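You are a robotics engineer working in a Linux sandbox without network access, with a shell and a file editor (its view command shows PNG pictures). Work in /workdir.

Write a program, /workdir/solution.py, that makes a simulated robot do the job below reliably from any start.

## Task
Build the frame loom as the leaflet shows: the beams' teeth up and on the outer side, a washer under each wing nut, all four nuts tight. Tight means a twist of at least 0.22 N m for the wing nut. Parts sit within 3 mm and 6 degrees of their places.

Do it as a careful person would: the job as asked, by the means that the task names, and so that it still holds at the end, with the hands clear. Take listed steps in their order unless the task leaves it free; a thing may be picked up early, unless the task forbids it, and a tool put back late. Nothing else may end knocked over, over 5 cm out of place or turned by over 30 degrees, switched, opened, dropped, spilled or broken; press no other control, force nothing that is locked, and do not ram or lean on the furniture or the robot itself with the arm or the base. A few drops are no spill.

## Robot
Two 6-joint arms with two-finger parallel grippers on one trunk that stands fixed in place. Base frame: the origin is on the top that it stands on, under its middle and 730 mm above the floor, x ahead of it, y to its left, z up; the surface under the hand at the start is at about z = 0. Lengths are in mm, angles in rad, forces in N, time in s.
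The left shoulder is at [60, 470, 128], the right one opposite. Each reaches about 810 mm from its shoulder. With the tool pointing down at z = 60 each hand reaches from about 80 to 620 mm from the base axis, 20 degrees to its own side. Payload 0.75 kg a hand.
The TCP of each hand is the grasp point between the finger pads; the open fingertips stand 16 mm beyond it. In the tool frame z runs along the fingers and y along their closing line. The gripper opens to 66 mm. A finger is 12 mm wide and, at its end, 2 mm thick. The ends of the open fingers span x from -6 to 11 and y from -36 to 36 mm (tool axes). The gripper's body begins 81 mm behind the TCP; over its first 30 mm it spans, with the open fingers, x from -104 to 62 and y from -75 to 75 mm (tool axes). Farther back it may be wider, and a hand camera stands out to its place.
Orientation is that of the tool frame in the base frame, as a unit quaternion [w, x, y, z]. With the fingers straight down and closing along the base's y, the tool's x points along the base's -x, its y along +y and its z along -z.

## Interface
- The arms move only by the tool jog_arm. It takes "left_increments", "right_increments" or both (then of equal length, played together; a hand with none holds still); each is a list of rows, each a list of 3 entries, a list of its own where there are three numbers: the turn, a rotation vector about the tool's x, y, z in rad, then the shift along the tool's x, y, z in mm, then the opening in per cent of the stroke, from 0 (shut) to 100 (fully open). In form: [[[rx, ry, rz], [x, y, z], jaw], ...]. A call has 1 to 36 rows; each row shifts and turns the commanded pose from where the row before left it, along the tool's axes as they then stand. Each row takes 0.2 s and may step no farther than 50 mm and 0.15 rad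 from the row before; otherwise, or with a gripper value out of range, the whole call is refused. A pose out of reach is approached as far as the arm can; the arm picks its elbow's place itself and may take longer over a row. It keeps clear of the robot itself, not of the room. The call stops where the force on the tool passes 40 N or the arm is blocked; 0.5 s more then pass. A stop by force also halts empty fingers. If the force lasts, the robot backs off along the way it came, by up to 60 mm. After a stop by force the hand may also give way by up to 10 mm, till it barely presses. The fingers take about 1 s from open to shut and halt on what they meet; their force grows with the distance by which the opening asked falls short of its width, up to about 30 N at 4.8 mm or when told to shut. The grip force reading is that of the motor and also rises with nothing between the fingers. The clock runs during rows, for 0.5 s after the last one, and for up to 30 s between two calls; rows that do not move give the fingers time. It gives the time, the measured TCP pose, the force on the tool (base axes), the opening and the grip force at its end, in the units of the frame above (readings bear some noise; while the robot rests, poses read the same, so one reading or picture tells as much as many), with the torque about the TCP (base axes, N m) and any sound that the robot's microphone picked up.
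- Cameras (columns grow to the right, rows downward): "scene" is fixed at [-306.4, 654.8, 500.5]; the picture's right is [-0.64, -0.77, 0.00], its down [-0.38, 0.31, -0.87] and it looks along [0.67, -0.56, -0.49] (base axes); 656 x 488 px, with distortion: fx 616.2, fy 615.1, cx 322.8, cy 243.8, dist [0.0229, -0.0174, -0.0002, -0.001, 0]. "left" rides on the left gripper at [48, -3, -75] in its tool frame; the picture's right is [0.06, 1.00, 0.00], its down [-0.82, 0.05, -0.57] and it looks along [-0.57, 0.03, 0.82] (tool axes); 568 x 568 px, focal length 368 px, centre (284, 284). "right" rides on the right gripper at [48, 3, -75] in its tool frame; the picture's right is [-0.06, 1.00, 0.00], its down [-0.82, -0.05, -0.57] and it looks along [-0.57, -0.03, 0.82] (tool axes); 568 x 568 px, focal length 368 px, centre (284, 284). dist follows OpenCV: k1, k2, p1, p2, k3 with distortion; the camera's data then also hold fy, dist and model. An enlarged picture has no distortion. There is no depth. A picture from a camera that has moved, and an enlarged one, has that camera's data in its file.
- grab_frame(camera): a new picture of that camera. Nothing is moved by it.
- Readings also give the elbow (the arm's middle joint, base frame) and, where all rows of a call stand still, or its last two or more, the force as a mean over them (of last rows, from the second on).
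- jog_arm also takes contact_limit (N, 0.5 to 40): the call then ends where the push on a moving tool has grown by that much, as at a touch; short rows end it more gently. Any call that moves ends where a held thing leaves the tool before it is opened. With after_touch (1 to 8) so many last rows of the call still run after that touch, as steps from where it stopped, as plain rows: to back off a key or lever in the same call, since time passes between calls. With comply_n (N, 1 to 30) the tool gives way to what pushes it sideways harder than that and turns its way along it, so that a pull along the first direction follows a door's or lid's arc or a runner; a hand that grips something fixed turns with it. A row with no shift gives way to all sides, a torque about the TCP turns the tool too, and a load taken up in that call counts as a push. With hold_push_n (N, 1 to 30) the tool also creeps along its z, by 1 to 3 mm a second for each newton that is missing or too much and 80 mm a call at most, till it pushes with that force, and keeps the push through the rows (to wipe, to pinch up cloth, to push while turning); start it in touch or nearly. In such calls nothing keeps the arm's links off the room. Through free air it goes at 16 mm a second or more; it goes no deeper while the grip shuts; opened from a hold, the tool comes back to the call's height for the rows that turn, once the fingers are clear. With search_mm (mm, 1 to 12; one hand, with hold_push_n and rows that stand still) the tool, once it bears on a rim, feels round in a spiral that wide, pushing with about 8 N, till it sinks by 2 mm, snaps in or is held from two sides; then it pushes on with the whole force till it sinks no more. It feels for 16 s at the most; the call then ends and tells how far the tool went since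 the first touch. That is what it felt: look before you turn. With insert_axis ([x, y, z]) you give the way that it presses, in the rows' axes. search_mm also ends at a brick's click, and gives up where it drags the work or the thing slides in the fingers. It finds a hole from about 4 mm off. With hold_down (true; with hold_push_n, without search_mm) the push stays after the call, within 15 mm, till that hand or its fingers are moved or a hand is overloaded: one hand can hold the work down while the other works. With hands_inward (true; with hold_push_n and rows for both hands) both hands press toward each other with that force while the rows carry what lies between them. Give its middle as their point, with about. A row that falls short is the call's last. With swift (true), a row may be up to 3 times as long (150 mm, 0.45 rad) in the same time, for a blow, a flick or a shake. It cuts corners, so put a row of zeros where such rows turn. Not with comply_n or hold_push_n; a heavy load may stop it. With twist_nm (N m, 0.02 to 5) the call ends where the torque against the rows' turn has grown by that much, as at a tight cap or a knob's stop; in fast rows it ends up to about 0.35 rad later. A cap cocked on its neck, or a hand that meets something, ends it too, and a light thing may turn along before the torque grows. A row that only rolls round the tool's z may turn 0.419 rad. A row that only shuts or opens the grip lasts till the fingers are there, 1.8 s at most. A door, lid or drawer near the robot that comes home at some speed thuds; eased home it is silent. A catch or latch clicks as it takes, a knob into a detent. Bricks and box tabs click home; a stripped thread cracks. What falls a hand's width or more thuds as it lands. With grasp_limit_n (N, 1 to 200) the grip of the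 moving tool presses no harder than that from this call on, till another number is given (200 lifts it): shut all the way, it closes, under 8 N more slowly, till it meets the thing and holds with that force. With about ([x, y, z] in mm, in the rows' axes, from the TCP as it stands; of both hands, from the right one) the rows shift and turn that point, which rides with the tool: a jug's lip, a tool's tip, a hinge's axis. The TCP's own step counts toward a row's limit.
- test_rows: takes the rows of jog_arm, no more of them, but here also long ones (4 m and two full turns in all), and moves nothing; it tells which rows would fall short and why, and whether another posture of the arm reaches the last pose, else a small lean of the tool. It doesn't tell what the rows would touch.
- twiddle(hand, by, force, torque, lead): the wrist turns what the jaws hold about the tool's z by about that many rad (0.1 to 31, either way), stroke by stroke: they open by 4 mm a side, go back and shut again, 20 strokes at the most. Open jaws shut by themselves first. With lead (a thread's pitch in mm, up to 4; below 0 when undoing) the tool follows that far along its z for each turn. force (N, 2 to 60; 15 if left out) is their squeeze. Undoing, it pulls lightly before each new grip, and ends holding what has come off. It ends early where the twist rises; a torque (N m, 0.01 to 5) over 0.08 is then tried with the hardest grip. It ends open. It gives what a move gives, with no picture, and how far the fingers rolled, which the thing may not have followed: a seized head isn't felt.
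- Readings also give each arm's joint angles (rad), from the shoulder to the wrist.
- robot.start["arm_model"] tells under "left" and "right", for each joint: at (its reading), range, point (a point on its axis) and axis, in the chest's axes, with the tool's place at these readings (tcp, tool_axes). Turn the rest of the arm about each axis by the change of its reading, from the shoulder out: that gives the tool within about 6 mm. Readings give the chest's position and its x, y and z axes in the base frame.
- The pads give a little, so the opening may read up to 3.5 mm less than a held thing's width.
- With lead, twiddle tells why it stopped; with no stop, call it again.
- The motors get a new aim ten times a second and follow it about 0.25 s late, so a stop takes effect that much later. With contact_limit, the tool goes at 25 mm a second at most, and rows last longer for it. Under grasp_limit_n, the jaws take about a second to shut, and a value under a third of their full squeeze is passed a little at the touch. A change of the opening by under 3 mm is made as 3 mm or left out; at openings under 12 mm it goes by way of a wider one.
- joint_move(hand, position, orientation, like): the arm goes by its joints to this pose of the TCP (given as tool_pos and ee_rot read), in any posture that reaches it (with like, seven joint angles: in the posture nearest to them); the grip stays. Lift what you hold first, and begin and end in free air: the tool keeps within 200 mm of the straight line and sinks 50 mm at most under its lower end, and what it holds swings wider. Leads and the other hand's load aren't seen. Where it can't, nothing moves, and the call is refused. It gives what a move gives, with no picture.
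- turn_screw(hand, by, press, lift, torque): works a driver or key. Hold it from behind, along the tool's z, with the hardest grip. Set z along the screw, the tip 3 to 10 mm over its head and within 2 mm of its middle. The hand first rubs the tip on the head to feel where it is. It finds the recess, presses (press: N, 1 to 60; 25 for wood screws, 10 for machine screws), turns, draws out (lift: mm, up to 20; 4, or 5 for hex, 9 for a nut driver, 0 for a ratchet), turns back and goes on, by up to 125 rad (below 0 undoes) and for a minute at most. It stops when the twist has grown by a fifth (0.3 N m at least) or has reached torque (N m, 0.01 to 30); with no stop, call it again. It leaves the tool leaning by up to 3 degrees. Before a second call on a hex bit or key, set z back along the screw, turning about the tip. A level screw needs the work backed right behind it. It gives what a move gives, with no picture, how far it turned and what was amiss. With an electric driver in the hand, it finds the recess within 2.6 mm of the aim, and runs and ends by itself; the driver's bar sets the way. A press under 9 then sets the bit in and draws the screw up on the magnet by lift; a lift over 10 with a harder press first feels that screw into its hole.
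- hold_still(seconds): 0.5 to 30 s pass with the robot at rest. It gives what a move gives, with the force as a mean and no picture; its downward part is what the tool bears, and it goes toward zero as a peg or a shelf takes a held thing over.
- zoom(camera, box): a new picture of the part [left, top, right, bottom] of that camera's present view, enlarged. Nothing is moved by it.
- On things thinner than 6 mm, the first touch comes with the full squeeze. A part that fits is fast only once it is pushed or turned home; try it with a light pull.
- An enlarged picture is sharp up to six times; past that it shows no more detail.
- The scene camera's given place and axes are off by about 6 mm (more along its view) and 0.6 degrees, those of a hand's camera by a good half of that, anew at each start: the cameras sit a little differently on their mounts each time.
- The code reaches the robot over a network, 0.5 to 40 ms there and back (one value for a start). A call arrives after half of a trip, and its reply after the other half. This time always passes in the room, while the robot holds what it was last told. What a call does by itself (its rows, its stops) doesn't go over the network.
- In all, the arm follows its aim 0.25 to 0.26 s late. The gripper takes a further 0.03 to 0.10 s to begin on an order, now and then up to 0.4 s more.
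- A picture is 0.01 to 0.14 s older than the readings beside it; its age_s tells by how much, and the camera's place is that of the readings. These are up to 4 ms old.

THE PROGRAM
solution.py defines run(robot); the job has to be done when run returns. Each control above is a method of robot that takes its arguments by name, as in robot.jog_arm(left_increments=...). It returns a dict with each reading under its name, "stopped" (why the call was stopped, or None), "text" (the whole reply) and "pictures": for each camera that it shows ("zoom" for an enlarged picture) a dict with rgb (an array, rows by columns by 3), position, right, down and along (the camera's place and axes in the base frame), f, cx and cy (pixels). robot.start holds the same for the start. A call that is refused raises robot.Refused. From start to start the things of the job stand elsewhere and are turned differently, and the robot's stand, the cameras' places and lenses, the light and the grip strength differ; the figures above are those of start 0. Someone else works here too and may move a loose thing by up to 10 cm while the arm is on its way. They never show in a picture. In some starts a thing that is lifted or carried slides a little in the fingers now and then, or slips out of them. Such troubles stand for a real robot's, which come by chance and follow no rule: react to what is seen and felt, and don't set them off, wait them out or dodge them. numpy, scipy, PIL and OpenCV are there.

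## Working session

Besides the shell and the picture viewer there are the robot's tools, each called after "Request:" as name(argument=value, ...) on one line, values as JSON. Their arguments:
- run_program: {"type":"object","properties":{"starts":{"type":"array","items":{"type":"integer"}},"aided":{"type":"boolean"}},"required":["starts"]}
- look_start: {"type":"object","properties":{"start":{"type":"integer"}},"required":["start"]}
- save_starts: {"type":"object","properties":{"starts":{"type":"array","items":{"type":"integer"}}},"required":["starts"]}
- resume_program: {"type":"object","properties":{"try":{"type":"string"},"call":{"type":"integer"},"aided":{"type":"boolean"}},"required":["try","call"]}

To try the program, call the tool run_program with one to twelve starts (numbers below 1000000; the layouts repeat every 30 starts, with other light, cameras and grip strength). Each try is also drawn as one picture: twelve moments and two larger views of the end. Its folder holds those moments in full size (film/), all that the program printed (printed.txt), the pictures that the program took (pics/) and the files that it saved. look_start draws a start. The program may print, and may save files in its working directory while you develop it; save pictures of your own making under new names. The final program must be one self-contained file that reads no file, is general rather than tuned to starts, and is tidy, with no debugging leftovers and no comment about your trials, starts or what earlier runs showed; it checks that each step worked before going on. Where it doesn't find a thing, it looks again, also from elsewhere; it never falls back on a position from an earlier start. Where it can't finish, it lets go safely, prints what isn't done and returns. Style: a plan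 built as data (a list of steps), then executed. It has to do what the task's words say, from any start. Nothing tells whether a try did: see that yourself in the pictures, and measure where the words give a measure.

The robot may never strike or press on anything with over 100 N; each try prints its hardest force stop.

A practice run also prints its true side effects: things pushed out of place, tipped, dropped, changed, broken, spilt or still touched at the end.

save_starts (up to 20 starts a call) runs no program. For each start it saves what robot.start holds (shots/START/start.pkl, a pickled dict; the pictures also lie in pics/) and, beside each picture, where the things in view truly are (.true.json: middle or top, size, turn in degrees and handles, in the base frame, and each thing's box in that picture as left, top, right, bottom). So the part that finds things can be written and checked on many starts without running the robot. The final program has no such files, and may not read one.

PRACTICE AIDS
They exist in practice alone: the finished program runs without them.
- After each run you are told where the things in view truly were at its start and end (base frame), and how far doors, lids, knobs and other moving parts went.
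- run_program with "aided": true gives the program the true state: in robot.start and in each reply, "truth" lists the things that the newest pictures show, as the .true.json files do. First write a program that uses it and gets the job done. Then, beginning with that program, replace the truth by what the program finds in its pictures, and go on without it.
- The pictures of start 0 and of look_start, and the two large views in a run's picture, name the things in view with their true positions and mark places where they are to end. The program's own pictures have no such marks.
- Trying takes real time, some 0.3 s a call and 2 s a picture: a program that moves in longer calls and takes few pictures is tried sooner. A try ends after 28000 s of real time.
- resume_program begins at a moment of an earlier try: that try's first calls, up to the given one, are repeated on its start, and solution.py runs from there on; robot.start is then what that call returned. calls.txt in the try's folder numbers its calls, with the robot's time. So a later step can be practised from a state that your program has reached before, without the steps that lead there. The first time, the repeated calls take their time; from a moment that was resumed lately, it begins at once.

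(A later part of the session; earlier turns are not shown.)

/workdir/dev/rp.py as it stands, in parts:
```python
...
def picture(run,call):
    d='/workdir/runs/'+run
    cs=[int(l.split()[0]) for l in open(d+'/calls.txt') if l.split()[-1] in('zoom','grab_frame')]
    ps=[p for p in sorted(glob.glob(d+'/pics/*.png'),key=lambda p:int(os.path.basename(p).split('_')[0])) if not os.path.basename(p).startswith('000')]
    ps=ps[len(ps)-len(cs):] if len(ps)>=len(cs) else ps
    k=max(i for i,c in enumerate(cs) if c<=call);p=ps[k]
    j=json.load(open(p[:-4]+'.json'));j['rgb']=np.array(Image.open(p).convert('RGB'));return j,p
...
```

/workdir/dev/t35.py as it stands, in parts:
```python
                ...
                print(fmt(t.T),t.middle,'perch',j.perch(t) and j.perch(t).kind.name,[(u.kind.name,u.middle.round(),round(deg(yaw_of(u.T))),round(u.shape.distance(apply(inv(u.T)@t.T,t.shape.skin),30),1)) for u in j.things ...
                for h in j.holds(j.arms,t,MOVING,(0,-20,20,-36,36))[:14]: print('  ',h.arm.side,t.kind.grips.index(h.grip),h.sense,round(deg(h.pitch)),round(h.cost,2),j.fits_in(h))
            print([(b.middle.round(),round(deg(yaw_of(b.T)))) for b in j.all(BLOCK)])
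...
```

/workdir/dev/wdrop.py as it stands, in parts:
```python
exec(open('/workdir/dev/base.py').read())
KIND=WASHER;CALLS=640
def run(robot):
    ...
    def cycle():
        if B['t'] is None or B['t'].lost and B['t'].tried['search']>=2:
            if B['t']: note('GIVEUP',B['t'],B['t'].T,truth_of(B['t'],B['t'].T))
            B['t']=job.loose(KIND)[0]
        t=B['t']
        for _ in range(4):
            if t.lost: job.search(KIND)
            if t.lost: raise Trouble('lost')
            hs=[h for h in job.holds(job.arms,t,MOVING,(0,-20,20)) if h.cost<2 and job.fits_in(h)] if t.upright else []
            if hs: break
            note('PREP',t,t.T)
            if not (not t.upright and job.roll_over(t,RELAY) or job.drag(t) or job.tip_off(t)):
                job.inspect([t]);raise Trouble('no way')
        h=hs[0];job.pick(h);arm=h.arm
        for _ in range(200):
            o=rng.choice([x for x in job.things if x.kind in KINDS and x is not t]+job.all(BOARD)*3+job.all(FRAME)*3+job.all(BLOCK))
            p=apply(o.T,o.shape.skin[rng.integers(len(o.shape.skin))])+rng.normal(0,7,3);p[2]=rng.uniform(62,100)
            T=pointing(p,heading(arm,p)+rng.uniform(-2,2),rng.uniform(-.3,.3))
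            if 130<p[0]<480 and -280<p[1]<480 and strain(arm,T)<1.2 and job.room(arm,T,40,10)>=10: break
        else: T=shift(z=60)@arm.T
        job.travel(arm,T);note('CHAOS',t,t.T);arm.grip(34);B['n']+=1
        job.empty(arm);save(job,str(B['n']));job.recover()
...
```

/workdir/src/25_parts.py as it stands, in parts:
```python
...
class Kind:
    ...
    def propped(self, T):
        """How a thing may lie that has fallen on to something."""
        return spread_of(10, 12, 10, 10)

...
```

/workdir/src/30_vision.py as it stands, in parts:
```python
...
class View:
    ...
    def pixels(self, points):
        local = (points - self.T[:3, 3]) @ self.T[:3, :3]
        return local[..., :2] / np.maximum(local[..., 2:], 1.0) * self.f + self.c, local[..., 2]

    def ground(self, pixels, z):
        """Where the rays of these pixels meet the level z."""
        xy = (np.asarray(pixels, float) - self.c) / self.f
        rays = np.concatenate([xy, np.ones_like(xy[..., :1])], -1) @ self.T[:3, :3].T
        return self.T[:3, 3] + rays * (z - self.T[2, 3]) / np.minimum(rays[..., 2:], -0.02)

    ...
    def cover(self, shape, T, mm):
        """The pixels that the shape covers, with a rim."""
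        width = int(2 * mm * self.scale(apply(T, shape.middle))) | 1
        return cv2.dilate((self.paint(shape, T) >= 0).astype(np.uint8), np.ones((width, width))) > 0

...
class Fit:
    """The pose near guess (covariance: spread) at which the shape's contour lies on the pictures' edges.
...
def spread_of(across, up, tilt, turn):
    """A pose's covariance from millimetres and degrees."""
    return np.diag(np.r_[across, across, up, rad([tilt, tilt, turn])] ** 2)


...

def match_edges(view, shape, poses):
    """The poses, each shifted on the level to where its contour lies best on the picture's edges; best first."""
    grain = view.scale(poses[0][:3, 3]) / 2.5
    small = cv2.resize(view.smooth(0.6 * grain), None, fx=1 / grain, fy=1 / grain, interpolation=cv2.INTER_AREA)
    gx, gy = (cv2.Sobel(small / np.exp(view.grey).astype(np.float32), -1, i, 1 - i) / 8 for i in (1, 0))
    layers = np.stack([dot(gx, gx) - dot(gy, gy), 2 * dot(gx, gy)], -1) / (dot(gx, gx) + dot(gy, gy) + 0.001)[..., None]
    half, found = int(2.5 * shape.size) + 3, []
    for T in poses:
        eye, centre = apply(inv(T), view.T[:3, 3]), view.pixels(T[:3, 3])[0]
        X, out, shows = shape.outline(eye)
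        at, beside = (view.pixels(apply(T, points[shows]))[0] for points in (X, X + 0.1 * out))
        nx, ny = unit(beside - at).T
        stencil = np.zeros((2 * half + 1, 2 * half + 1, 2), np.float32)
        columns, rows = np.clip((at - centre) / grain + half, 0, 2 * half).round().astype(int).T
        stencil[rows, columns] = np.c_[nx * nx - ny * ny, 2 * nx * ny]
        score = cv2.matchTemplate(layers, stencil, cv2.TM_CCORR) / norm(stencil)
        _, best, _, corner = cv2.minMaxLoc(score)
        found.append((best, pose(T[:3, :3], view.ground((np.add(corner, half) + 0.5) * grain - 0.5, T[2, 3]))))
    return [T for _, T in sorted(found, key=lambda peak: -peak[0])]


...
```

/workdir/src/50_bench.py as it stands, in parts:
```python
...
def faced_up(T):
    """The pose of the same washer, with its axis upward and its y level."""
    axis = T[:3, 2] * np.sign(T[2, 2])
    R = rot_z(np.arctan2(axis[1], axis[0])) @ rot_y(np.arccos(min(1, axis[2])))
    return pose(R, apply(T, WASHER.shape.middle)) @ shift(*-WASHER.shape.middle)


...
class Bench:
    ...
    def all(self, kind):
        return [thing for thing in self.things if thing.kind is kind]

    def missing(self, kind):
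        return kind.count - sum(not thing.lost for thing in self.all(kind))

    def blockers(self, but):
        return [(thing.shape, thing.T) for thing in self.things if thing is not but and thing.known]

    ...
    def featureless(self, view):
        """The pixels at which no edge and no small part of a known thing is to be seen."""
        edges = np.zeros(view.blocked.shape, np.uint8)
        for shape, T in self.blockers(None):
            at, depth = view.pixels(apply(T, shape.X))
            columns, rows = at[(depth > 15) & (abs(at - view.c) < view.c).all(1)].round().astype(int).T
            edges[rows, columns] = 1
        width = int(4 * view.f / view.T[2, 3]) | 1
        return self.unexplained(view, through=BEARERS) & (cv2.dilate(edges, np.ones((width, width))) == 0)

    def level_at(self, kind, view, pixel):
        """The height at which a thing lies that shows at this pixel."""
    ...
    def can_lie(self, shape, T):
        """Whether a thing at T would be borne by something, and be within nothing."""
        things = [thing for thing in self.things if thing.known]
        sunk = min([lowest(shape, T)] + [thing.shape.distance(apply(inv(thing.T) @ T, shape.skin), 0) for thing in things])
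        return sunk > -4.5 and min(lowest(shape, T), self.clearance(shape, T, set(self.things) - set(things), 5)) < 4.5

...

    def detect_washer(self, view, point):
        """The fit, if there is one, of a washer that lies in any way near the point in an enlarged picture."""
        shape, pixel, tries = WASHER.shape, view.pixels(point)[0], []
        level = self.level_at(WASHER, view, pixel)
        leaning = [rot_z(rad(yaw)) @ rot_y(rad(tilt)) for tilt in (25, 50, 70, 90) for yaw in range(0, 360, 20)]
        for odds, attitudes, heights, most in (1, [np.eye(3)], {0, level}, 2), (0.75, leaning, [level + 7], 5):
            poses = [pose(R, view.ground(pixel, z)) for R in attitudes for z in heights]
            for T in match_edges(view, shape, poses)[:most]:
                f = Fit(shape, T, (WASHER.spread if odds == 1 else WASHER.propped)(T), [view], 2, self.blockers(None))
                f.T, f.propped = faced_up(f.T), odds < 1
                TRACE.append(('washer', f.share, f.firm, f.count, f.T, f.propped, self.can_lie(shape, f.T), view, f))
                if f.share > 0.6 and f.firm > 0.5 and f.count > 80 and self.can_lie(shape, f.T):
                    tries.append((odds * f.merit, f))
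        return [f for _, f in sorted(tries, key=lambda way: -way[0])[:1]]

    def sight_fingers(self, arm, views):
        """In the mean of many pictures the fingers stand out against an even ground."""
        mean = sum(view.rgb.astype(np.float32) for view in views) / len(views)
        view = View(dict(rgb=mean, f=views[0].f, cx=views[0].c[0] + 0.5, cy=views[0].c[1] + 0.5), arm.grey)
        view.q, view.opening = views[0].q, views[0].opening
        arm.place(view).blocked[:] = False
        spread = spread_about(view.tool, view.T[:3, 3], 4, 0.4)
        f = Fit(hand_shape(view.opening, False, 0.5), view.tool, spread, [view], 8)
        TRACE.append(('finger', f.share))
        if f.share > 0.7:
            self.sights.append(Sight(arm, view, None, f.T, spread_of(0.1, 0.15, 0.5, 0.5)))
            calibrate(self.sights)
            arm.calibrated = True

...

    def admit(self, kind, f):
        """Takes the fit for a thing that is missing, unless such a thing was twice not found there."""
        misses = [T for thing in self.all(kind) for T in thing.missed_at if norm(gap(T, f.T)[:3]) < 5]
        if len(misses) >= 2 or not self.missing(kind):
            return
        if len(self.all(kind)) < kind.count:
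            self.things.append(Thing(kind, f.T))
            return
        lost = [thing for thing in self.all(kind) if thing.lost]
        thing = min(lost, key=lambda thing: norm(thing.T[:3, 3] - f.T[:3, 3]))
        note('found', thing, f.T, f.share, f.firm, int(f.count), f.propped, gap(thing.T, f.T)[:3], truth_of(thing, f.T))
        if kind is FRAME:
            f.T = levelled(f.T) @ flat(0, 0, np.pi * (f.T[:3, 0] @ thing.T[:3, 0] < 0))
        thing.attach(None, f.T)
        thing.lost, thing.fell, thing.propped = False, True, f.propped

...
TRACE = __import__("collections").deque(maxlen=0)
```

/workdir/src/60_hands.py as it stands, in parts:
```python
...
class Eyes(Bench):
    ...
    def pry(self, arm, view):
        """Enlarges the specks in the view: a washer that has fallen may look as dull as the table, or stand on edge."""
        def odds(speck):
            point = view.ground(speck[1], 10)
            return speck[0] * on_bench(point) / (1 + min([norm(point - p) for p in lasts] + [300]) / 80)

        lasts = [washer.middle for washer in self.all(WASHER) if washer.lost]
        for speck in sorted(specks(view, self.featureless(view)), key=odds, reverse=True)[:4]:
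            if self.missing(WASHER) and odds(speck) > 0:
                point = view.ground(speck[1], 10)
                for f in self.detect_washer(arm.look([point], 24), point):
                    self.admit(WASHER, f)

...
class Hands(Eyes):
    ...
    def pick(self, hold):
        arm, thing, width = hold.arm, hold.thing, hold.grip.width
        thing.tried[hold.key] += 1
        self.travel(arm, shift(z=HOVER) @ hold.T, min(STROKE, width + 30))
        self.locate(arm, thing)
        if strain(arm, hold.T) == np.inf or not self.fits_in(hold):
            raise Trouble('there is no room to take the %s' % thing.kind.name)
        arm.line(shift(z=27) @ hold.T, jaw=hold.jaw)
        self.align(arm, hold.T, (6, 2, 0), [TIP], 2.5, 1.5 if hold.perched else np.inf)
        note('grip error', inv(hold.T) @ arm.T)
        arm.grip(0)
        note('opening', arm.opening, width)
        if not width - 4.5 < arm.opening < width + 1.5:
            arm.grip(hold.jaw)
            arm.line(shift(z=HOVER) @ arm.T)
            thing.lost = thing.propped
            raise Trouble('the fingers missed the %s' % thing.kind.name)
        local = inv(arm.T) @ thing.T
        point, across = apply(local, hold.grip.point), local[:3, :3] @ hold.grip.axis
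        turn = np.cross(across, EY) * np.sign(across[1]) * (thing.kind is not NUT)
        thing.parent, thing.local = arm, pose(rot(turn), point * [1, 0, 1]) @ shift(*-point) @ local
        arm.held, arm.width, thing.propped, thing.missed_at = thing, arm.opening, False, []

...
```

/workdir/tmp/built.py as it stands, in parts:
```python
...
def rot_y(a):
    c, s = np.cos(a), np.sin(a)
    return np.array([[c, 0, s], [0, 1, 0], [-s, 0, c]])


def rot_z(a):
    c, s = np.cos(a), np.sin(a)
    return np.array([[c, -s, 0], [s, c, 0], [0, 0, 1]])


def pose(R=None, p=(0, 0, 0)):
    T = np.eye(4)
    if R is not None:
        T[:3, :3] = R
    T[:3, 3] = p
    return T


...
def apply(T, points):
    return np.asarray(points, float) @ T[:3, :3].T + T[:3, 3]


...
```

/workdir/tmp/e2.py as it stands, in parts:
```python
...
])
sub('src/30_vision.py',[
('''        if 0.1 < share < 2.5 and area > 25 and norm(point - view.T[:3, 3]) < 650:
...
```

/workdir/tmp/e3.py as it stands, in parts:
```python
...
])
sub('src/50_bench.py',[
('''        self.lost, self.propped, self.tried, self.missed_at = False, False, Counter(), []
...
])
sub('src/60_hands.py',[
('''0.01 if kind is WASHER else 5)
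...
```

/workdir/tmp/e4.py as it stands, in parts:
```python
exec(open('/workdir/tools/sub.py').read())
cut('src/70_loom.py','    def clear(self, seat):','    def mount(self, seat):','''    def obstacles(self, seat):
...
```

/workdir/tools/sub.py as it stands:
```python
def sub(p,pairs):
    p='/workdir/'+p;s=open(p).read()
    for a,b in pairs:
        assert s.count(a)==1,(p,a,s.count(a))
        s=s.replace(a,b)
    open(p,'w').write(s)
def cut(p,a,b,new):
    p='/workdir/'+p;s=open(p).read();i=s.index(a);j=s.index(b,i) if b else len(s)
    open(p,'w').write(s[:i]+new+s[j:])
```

```bash
cd /workdir && for r in runs/039*; do grep -E "ALIGN|grip error|opening" $r/log.txt | sed 's/ t[0-9]* / /' | awk -v r=$r '/grip error/{g=$0} /ALIGN/{a=$3" "$4} /opening/{if($4==18) print substr(r,15),g,"|",a,"|",$3}'; done | sed 's/grip error//' | awk '{printf "%s%s", $0, (NR%2?"   ##  ":"\n")}'; echo; for r in 45 54 55 48 52; do echo == $r; grep -E "CHAOS|found|TROUBLE|PREP|DRAG|MOVE|GIVEUP|STUCK" runs/039_start$r/log.txt | sed 's/ t[0-9]* / /' | cut -c1-150 | head -16; done
```

```text
42 98  (0.2 0.3 -1.3|0.2 -0.4 -0.0) | 0.23 1.32 | 17.00   ##  42 117  (0.5 0.7 -4.3|-0.1 -0.1 -0.0) | 0.85 4.32 | 15.80
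42 137  (-0.0 -0.2 -3.5|-0.1 -0.2 0.3) | 0.16 3.54 | 17.00   ##  42 156  (-0.9 1.3 -4.2|-0.2 0.6 0.1) | 1.57 4.20 | 16.00
42 179  (-0.4 0.0 -4.9|-0.3 -0.2 0.1) | 0.49 4.89 | 15.80   ##  42 198  (-0.9 -0.1 -4.9|0.4 -0.3 0.0) | 1.02 4.86 | 15.80
42 243  (-0.0 -0.1 -4.0|-0.2 -0.1 0.4) | 0.09 4.02 | 15.80   ##  42 418  (0.3 0.7 -4.0|-0.1 -0.5 -0.5) | 1.43 3.74 | 15.50
42 438  (-1.0 -0.7 -3.0|0.4 -0.4 -0.2) | 1.37 2.95 | 16.60   ##  42 459  (-0.0 1.6 -5.2|-0.3 0.1 0.1) | 1.67 5.20 | 15.80
45 98  (0.1 0.9 -1.1|0.1 -0.1 -0.2) | 0.92 1.07 | 16.70   ##  45 165  (-1.4 -2.3 -6.0|1.0 0.3 -0.4) | 1.32 6.53 | 0.90
45 184  (0.5 0.2 -5.4|-0.4 0.1 -0.0) | 0.64 5.45 | 16.70   ##  45 350  (0.1 -0.5 1.3|-0.4 0.1 -0.0) | 0.36 -1.29 | 16.70
45 407  (-0.2 1.6 -6.4|-1.3 -0.6 0.1) | 1.73 6.48 | 0.00   ##  45 425  (-0.2 1.0 -5.7|-0.4 -0.6 0.1) | 0.99 5.72 | 15.80
48 101  (-1.3 -0.4 0.5|0.2 -0.4 -0.0) | 1.49 -0.50 | 16.80   ##  48 122  (-1.9 0.1 -4.8|-0.1 -0.3 -0.1) | 0.27 5.21 | 15.60
51 98  (-0.4 -0.1 -0.1|0.1 -0.1 0.0) | 0.47 0.14 | 16.90   ##  51 117  (-0.8 0.4 -5.0|0.5 0.0 0.0) | 0.86 5.01 | 0.00
51 132  (-2.1 0.6 -3.1|0.6 -0.5 0.1) | 2.30 3.10 | 15.80   ##  51 152  (0.5 0.1 -4.7|0.7 0.4 0.0) | 1.11 4.66 | 0.00
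51 189  (0.1 -0.1 -2.4|-0.3 -0.6 -0.2) | 0.06 2.40 | 15.80   ##  51 229  (-1.0 -1.3 -5.4|0.8 -0.7 -0.3) | 1.37 5.59 | 0.00
51 307  (-0.7 -1.4 -3.4|-0.2 -0.5 -0.2) | 1.59 3.35 | 15.80   ##  51 327  (-3.4 0.2 -2.8|-0.1 -0.4 -0.2) | 2.37 3.86 | 15.60
51 395  (-2.1 0.3 -3.5|-0.2 -0.1 0.3) | 0.87 3.98 | 15.80   ##  51 562  (-0.3 1.2 1.1|0.0 -0.2 0.1) | 1.29 -1.09 | 16.90
51 622  (-0.0 1.0 -3.4|0.5 -0.8 0.1) | 0.87 3.31 | 15.80   ##  51 645  (-0.7 -0.2 -4.9|-0.6 -0.0 -0.0) | 0.74 4.91 | 15.80
52 98  (1.1 -1.2 1.2|0.3 -0.0 -0.1) | 1.69 -1.23 | 16.80   ##  53 98  (-0.3 -0.2 -0.7|0.2 -0.0 -0.0) | 0.40 0.74 | 16.90
53 187  (1.7 0.2 -4.0|-0.1 0.2 -0.2) | 1.80 3.99 | 15.90   ##  53 282  (1.8 0.2 -3.2|-0.2 0.2 -0.1) | 0.66 3.64 | 15.60
53 339  (0.5 2.0 -6.1|-0.8 -0.0 -0.2) | 1.27 6.43 | 1.00   ##  53 367  (-1.6 0.0 -4.7|-0.1 -0.6 -0.0) | 0.11 4.97 | 0.00
53 551  (1.7 -0.2 -4.0|-0.1 0.1 -0.1) | 0.32 4.38 | 15.60   ##  54 98  (0.9 -0.5 0.9|-0.0 -0.1 0.1) | 0.97 -0.90 | 17.00
54 117  (-0.3 0.4 -3.0|0.3 -0.3 -0.2) | 0.51 2.98 | 16.00   ##  55 98  (0.7 0.6 0.5|0.5 -0.7 -0.1) | 0.67 -0.57 | 16.70
55 138  (-0.7 -0.3 0.3|0.3 -0.6 -0.1) | 0.98 -0.34 | 16.70   ##  55 157  (1.5 1.5 -2.8|-0.2 0.0 -0.0) | 1.59 3.12 | 15.90
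55 205  (0.7 3.2 -6.4|-0.6 -0.0 -0.0) | 1.33 7.10 | 0.00   ##  55 402  (-0.6 -0.2 -3.5|0.3 -0.0 -0.1) | 0.68 3.48 | 15.90

== 45
101 CHAOS washer (272.1 -52.0 51.7|10.4 -16.2 -114.1)
119 found washer (301.1 -84.6 11.8|2.2 1.2 -121.9) 0.91 0.91 116 True [27.81 -32.10 9.20] TRUE off [-2.09 0.60 4.43] tilt 0
119 PREP washer (301.1 -84.6 11.8|2.2 1.2 -121.9)
122 TROUBLE no way
122 PREP washer (300.6 -83.1 12.4|0.0 0.0 -82.1)
125 TROUBLE no way
125 PREP washer (298.9 -83.3 13.0|0.0 0.0 -82.1)
128 TROUBLE no way
128 PREP washer (299.3 -84.5 14.3|0.0 0.0 -82.1)
131 TROUBLE no way
131 PREP washer (300.6 -83.5 13.2|0.0 0.0 -82.1)
134 TROUBLE no way
134 PREP washer (299.1 -83.3 14.2|0.0 0.0 -82.1)
137 TROUBLE no way
137 STUCK (299.3 -84.6 14.0|2.9 3.8 -83.0) TRUE off [-0.30 0.69 2.22] tilt 0
137 PREP washer (299.1 -84.2 16.0|0.0 0.0 -82.1)
== 54
101 CHAOS washer (224.5 -138.9 73.7|-0.4 0.4 -43.0)
109 found washer (220.2 -147.9 0.1|0.5 0.3 -113.4) 0.98 0.97 129 False [-3.59 -8.95 0.01] TRUE off [12.80 -1.07 2.10] tilt 14
120 CHAOS washer (402.2 -122.6 78.3|-0.1 -1.0 -26.2)
128 found washer (446.2 -125.8 11.1|0.9 1.3 -70.2) 1.00 1.00 104 True [44.26 -3.11 10.94] TRUE off [10.75 -1.14 5.11] tilt 0
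131 found washer (445.5 -126.2 13.4|1.7 0.7 -135.1) 1.00 1.00 110 True [45.50 0.05 -2.59] TRUE off [11.47 -0.78 2.85] tilt 0
131 PREP washer (446.2 -125.8 11.1|0.9 1.3 -70.2)
138 found washer (404.7 -119.8 10.6|-31.9 38.4 74.8) 1.00 1.00 140 True [-41.52 6.02 -0.51] TRUE off [9.18 -0.75 3.86] tilt 49
138 TROUBLE the washer is not where it was
138 PREP washer (404.7 -119.8 10.6|-31.9 38.4 74.8)
138 DRAG washer right [404.82 -119.25 11.14] [10.23 33.47 0.00]
145 found washer (404.3 -117.5 14.7|-32.0 37.6 76.2) 0.98 0.97 159 True [-0.43 2.28 4.14] TRUE off [9.62 -3.03 -0.28] tilt 49
145 TROUBLE the washer is not where it was
148 PREP washer (404.3 -117.5 14.7|-32.0 37.6 76.2)
148 DRAG washer right [404.29 -117.53 15.52] [-19.49 -4.50 0.00]
157 TROUBLE the washer is not where it was
246 found washer (400.9 -116.9 18.6|-31.8 37.4 76.3) 0.98 0.96 87 True [-3.34 0.62 3.87] TRUE off [12.96 -3.65 -4.15] tilt 49
== 55
101 CHAOS washer (310.8 -148.0 89.7|6.4 -4.7 -76.1)
109 found washer (346.3 -140.1 14.8|-0.1 0.6 19.6) 1.00 1.00 108 False [35.83 8.27 13.66] TRUE off [-2.30 -0.86 1.37] tilt 0
109 PREP washer (346.3 -140.1 14.8|0.0 0.0 -90.5)
112 TROUBLE no way
115 found wing nut (514.5 -195.3 7.9|65.7 73.2 58.4) 1.00 1.00 29 True [232.54 35.12 -10.70] TRUE off [-1.44 -1.12 -0.53] tilt 90
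115 PREP washer (346.2 -140.2 14.8|0.0 0.0 -90.5)
118 TROUBLE no way
118 PREP washer (346.3 -140.8 14.8|0.0 0.0 -90.5)
121 TROUBLE no way
121 PREP washer (346.2 -141.2 14.8|0.0 0.0 -90.5)
124 TROUBLE no way
124 PREP washer (346.3 -140.3 14.8|0.0 0.0 -90.5)
127 TROUBLE no way
127 PREP washer (346.4 -140.6 14.8|0.0 0.0 -90.5)
130 TROUBLE no way
130 STUCK (346.0 -141.4 14.8|0.0 -0.0 -90.5) TRUE off [-2.00 0.40 1.40] tilt 0
== 48
104 CHAOS washer (171.0 -21.3 67.6|-9.2 0.0 -1.9)
113 found washer (179.9 -5.9 -1.0|-0.5 0.4 106.5) 0.88 0.80 119 False [8.18 14.80 -2.36] TRUE off [-1.95 3.85 1.16] tilt 0
126 CHAOS washer (163.9 -40.6 61.7|-8.2 2.8 -98.7)
152 found washer (278.0 -129.7 18.2|0.1 0.3 -49.8) 0.98 0.96 82 True [114.68 -90.15 17.00] TRUE off [-0.97 4.73 -1.98] tilt 0
152 PREP washer (278.0 -129.7 18.2|0.0 0.0 -96.7)
152 DRAG washer right [277.96 -129.73 18.98] [-30.31 17.50 0.00]
168 found washer (272.9 -126.1 15.6|0.2 0.8 -32.9) 1.00 1.00 188 False [25.28 -13.86 15.56] TRUE off [-0.94 4.09 0.64] tilt 0
168 TROUBLE the washer is not where it was
171 PREP washer (272.9 -126.1 15.6|0.0 0.0 -96.7)
171 DRAG washer right [272.93 -126.09 16.36] [-17.50 30.31 0.00]
187 found washer (269.0 -123.5 14.2|-34.0 38.3 78.1) 0.94 0.91 188 True [-8.71 6.87 -1.76] TRUE off [-1.04 4.88 0.21] tilt 47
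188 found washer (297.2 -39.4 44.7|112.6 4.6 -135.7) 0.88 0.88 100 True [41.75 56.42 44.66] TRUE off [-28.40 -78.58 -29.81] tilt 47
188 TROUBLE the washer is not where it was
191 PREP washer (297.2 -39.4 44.7|112.6 4.6 -135.7)
191 MOVE washer right [296.40 -39.42 44.81] -> (246.0 -30.6 6.9|-39.0 39.0 83.7)
200 TROUBLE the washer is not where it was
== 52
101 CHAOS washer (430.6 -132.0 70.5|5.5 2.4 47.9)
162 found washer (473.2 -132.0 12.4|1.1 3.2 -38.6) 1.00 1.00 98 True [42.73 0.18 11.46] TRUE off [2.81 4.03 3.82] tilt 0
162 PREP washer (473.2 -132.0 12.4|0.0 0.0 -90.8)
172 TROUBLE the washer is not where it was
221 found washer (473.4 -131.9 12.3|0.5 1.6 -32.5) 1.00 1.00 100 True [0.30 0.13 -0.08] TRUE off [2.53 3.88 3.90] tilt 0
221 PREP washer (473.4 -131.9 12.3|0.0 0.0 -90.8)
```

```bash
cd /workdir && cat > tmp/e5.py <<'EOF'
exec(open('/workdir/tools/sub.py').read())
sub('src/30_vision.py',[('def match_edges(view, shape, poses):','def match_edges(view, shape, poses, free):'),
('''    half, found = int(2.5''','''    layers *= cv2.resize(free.astype(np.float32), small.shape[1::-1])[..., None]
    half, found = int(2.5''')])
sub('src/50_bench.py',[('int(4 * view.f / view.T[2, 3]) | 1','int(6 * view.f / view.T[2, 3]) | 1'),
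('''        if len(misses) >= 2 or not self.missing(kind):
''','''        if len(misses) >= 2 or not self.missing(kind) or self.taken(kind, f.T):
'''),
('''    def admit(self''','''    def taken(self, kind, T):
        """Whether a thing of the kind is known to be about there."""
        return any(thing.known and norm(thing.middle - apply(T, kind.shape.middle)) < 10 for thing in self.all(kind))

    def admit(self''')])
cut('src/50_bench.py','    def detect_washer(','    def sight_fingers','''    def detect_washer(self, view, point):
        """The fit, if there is one, of a washer that lies in any way near the point in an enlarged picture."""
        shape, pixel, free, tries = WASHER.shape, view.pixels(point)[0], ~view.blocked, []
        for other in self.all(WASHER):
            if other.known and norm(other.middle - point) < 70:
                free &= ~view.cover(shape, Fit(shape, other.T, spread_of(3, 1, 1, 1), [view], 5).T, 0.7)
        level = self.level_at(WASHER, view, pixel)
        leaning = [rot_z(rad(yaw)) @ rot_y(rad(tilt)) for tilt in (25, 50, 70, 90) for yaw in range(0, 360, 20)]
        ways = [(1, [np.eye(3)], z, spread_of(3, 0.03, 0.3, 0.01), 1) for z in {0, level}]
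        for odds, attitudes, z, spread, most in ways + [(0.7, leaning, level + 7, WASHER.propped(None), 5)]:
            for T in match_edges(view, shape, [pose(R, view.ground(pixel, z)) for R in attitudes], free)[:most]:
                f = Fit(shape, T, spread, [view], 2, self.blockers(None))
                f.T, f.propped = faced_up(f.T), odds < 1
                TRACE.append(('washer', f.share, f.firm, f.count, f.T, f.propped, self.can_lie(shape, f.T), view, f))
                if f.share > 0.6 and f.firm > 0.5 and f.count > 60 and self.can_lie(shape, f.T) and not self.taken(WASHER, f.T):
                    tries.append((odds * f.merit, f))
        return [f for _, f in sorted(tries, key=lambda way: -way[0])[:1]]

''')
sub('src/60_hands.py',[('reverse=True)[:4]','reverse=True)[:5]')])
sub('dev/wdrop.py',[('(0,-20,20)','(0,-20,20,-36,36)'),('CALLS=640','CALLS=520')])
EOF
python3 tmp/e5.py; cp dev/wdrop.py solution.py
cat > dev/t48.py <<'EOF'
# replay pry zooms: run:call
exec(open('/workdir/dev/rp.py').read())
ims=[]
for a in sys.argv[1:]:
    run,call=a.split(':');call=int(call)
    L=[l for l in open(f'/workdir/runs/{run}/log.txt') if ' travel ' in l and int(l.split()[0])<=call][-1];side=L.split()[3]
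    d='/workdir/runs/'+run
    ps=[p for p in sorted(glob.glob(d+'/pics/*.png')) if int(os.path.basename(p).split('_')[0])==call]
    print(ps,side)
EOF
ls runs/039_start48/pics | tail -8; python3 dev/t46.py 2>&1 | grep -v "^ " | head -20
```

```text
262_left.json
262_left.png
263_zoom.json
263_zoom.png
264_zoom.json
264_zoom.png
265_zoom.json
265_zoom.png
45 504 specks 18 rank [1] [24.4 10.5  4.5  2.   1.8] 0.1 0.4s []
45 548 specks 32 rank [0] [11.9  7.9  4.5  4.1  3.7] 0.0 0.4s []
45 568 specks 22 rank [0] [11.4  7.3  3.4  2.9  2.1] 0.0 0.4s []
45 637 specks 24 rank [0] [12.   6.3  3.7  2.6  2.6] 0.0 0.4s []
45 650 specks 21 rank [0] [9.9 5.3 4.3 2.6 2.6] 0.0 0.4s []
45 653 specks 20 rank [0] [12.1  9.   3.   2.8  2.3] 0.0 0.4s []
45 673 specks 10 rank [0] [9.  7.4 3.5 1.8 1.6] 0.1 0.2s []
51 773 specks 26 rank [] [9.2 7.2 5.2 4.4 4.4]
51 777 specks 17 rank [0] [5.2 4.6 4.5 4.3 3.8] 0.0 0.8s []
51 787 specks 6 rank [0] [7.3 2.  1.6 1.  0.8] 0.0 0.3s [('[3.53 -2.15 2.41]', 55, '0.81', 114)]
51 792 specks 17 rank [9] [3.2 2.2 2.2 1.8 1.7] 0.0 0.3s []
51 808 specks 31 rank [] [10.2  5.   4.9  4.4  3.7]
51 812 specks 17 rank [0] [5.4 5.2 4.4 4.3 3.8] 0.0 0.8s []
51 822 specks 7 rank [0] [7.5 1.9 1.5 0.6 0.6] 0.0 0.4s [('[3.16 -2.65 3.89]', 57, '0.72', 97)]
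42 413 specks 18 rank [2] [28.4  9.6  5.8  4.6  2.3] 0.0 0.3s []
```

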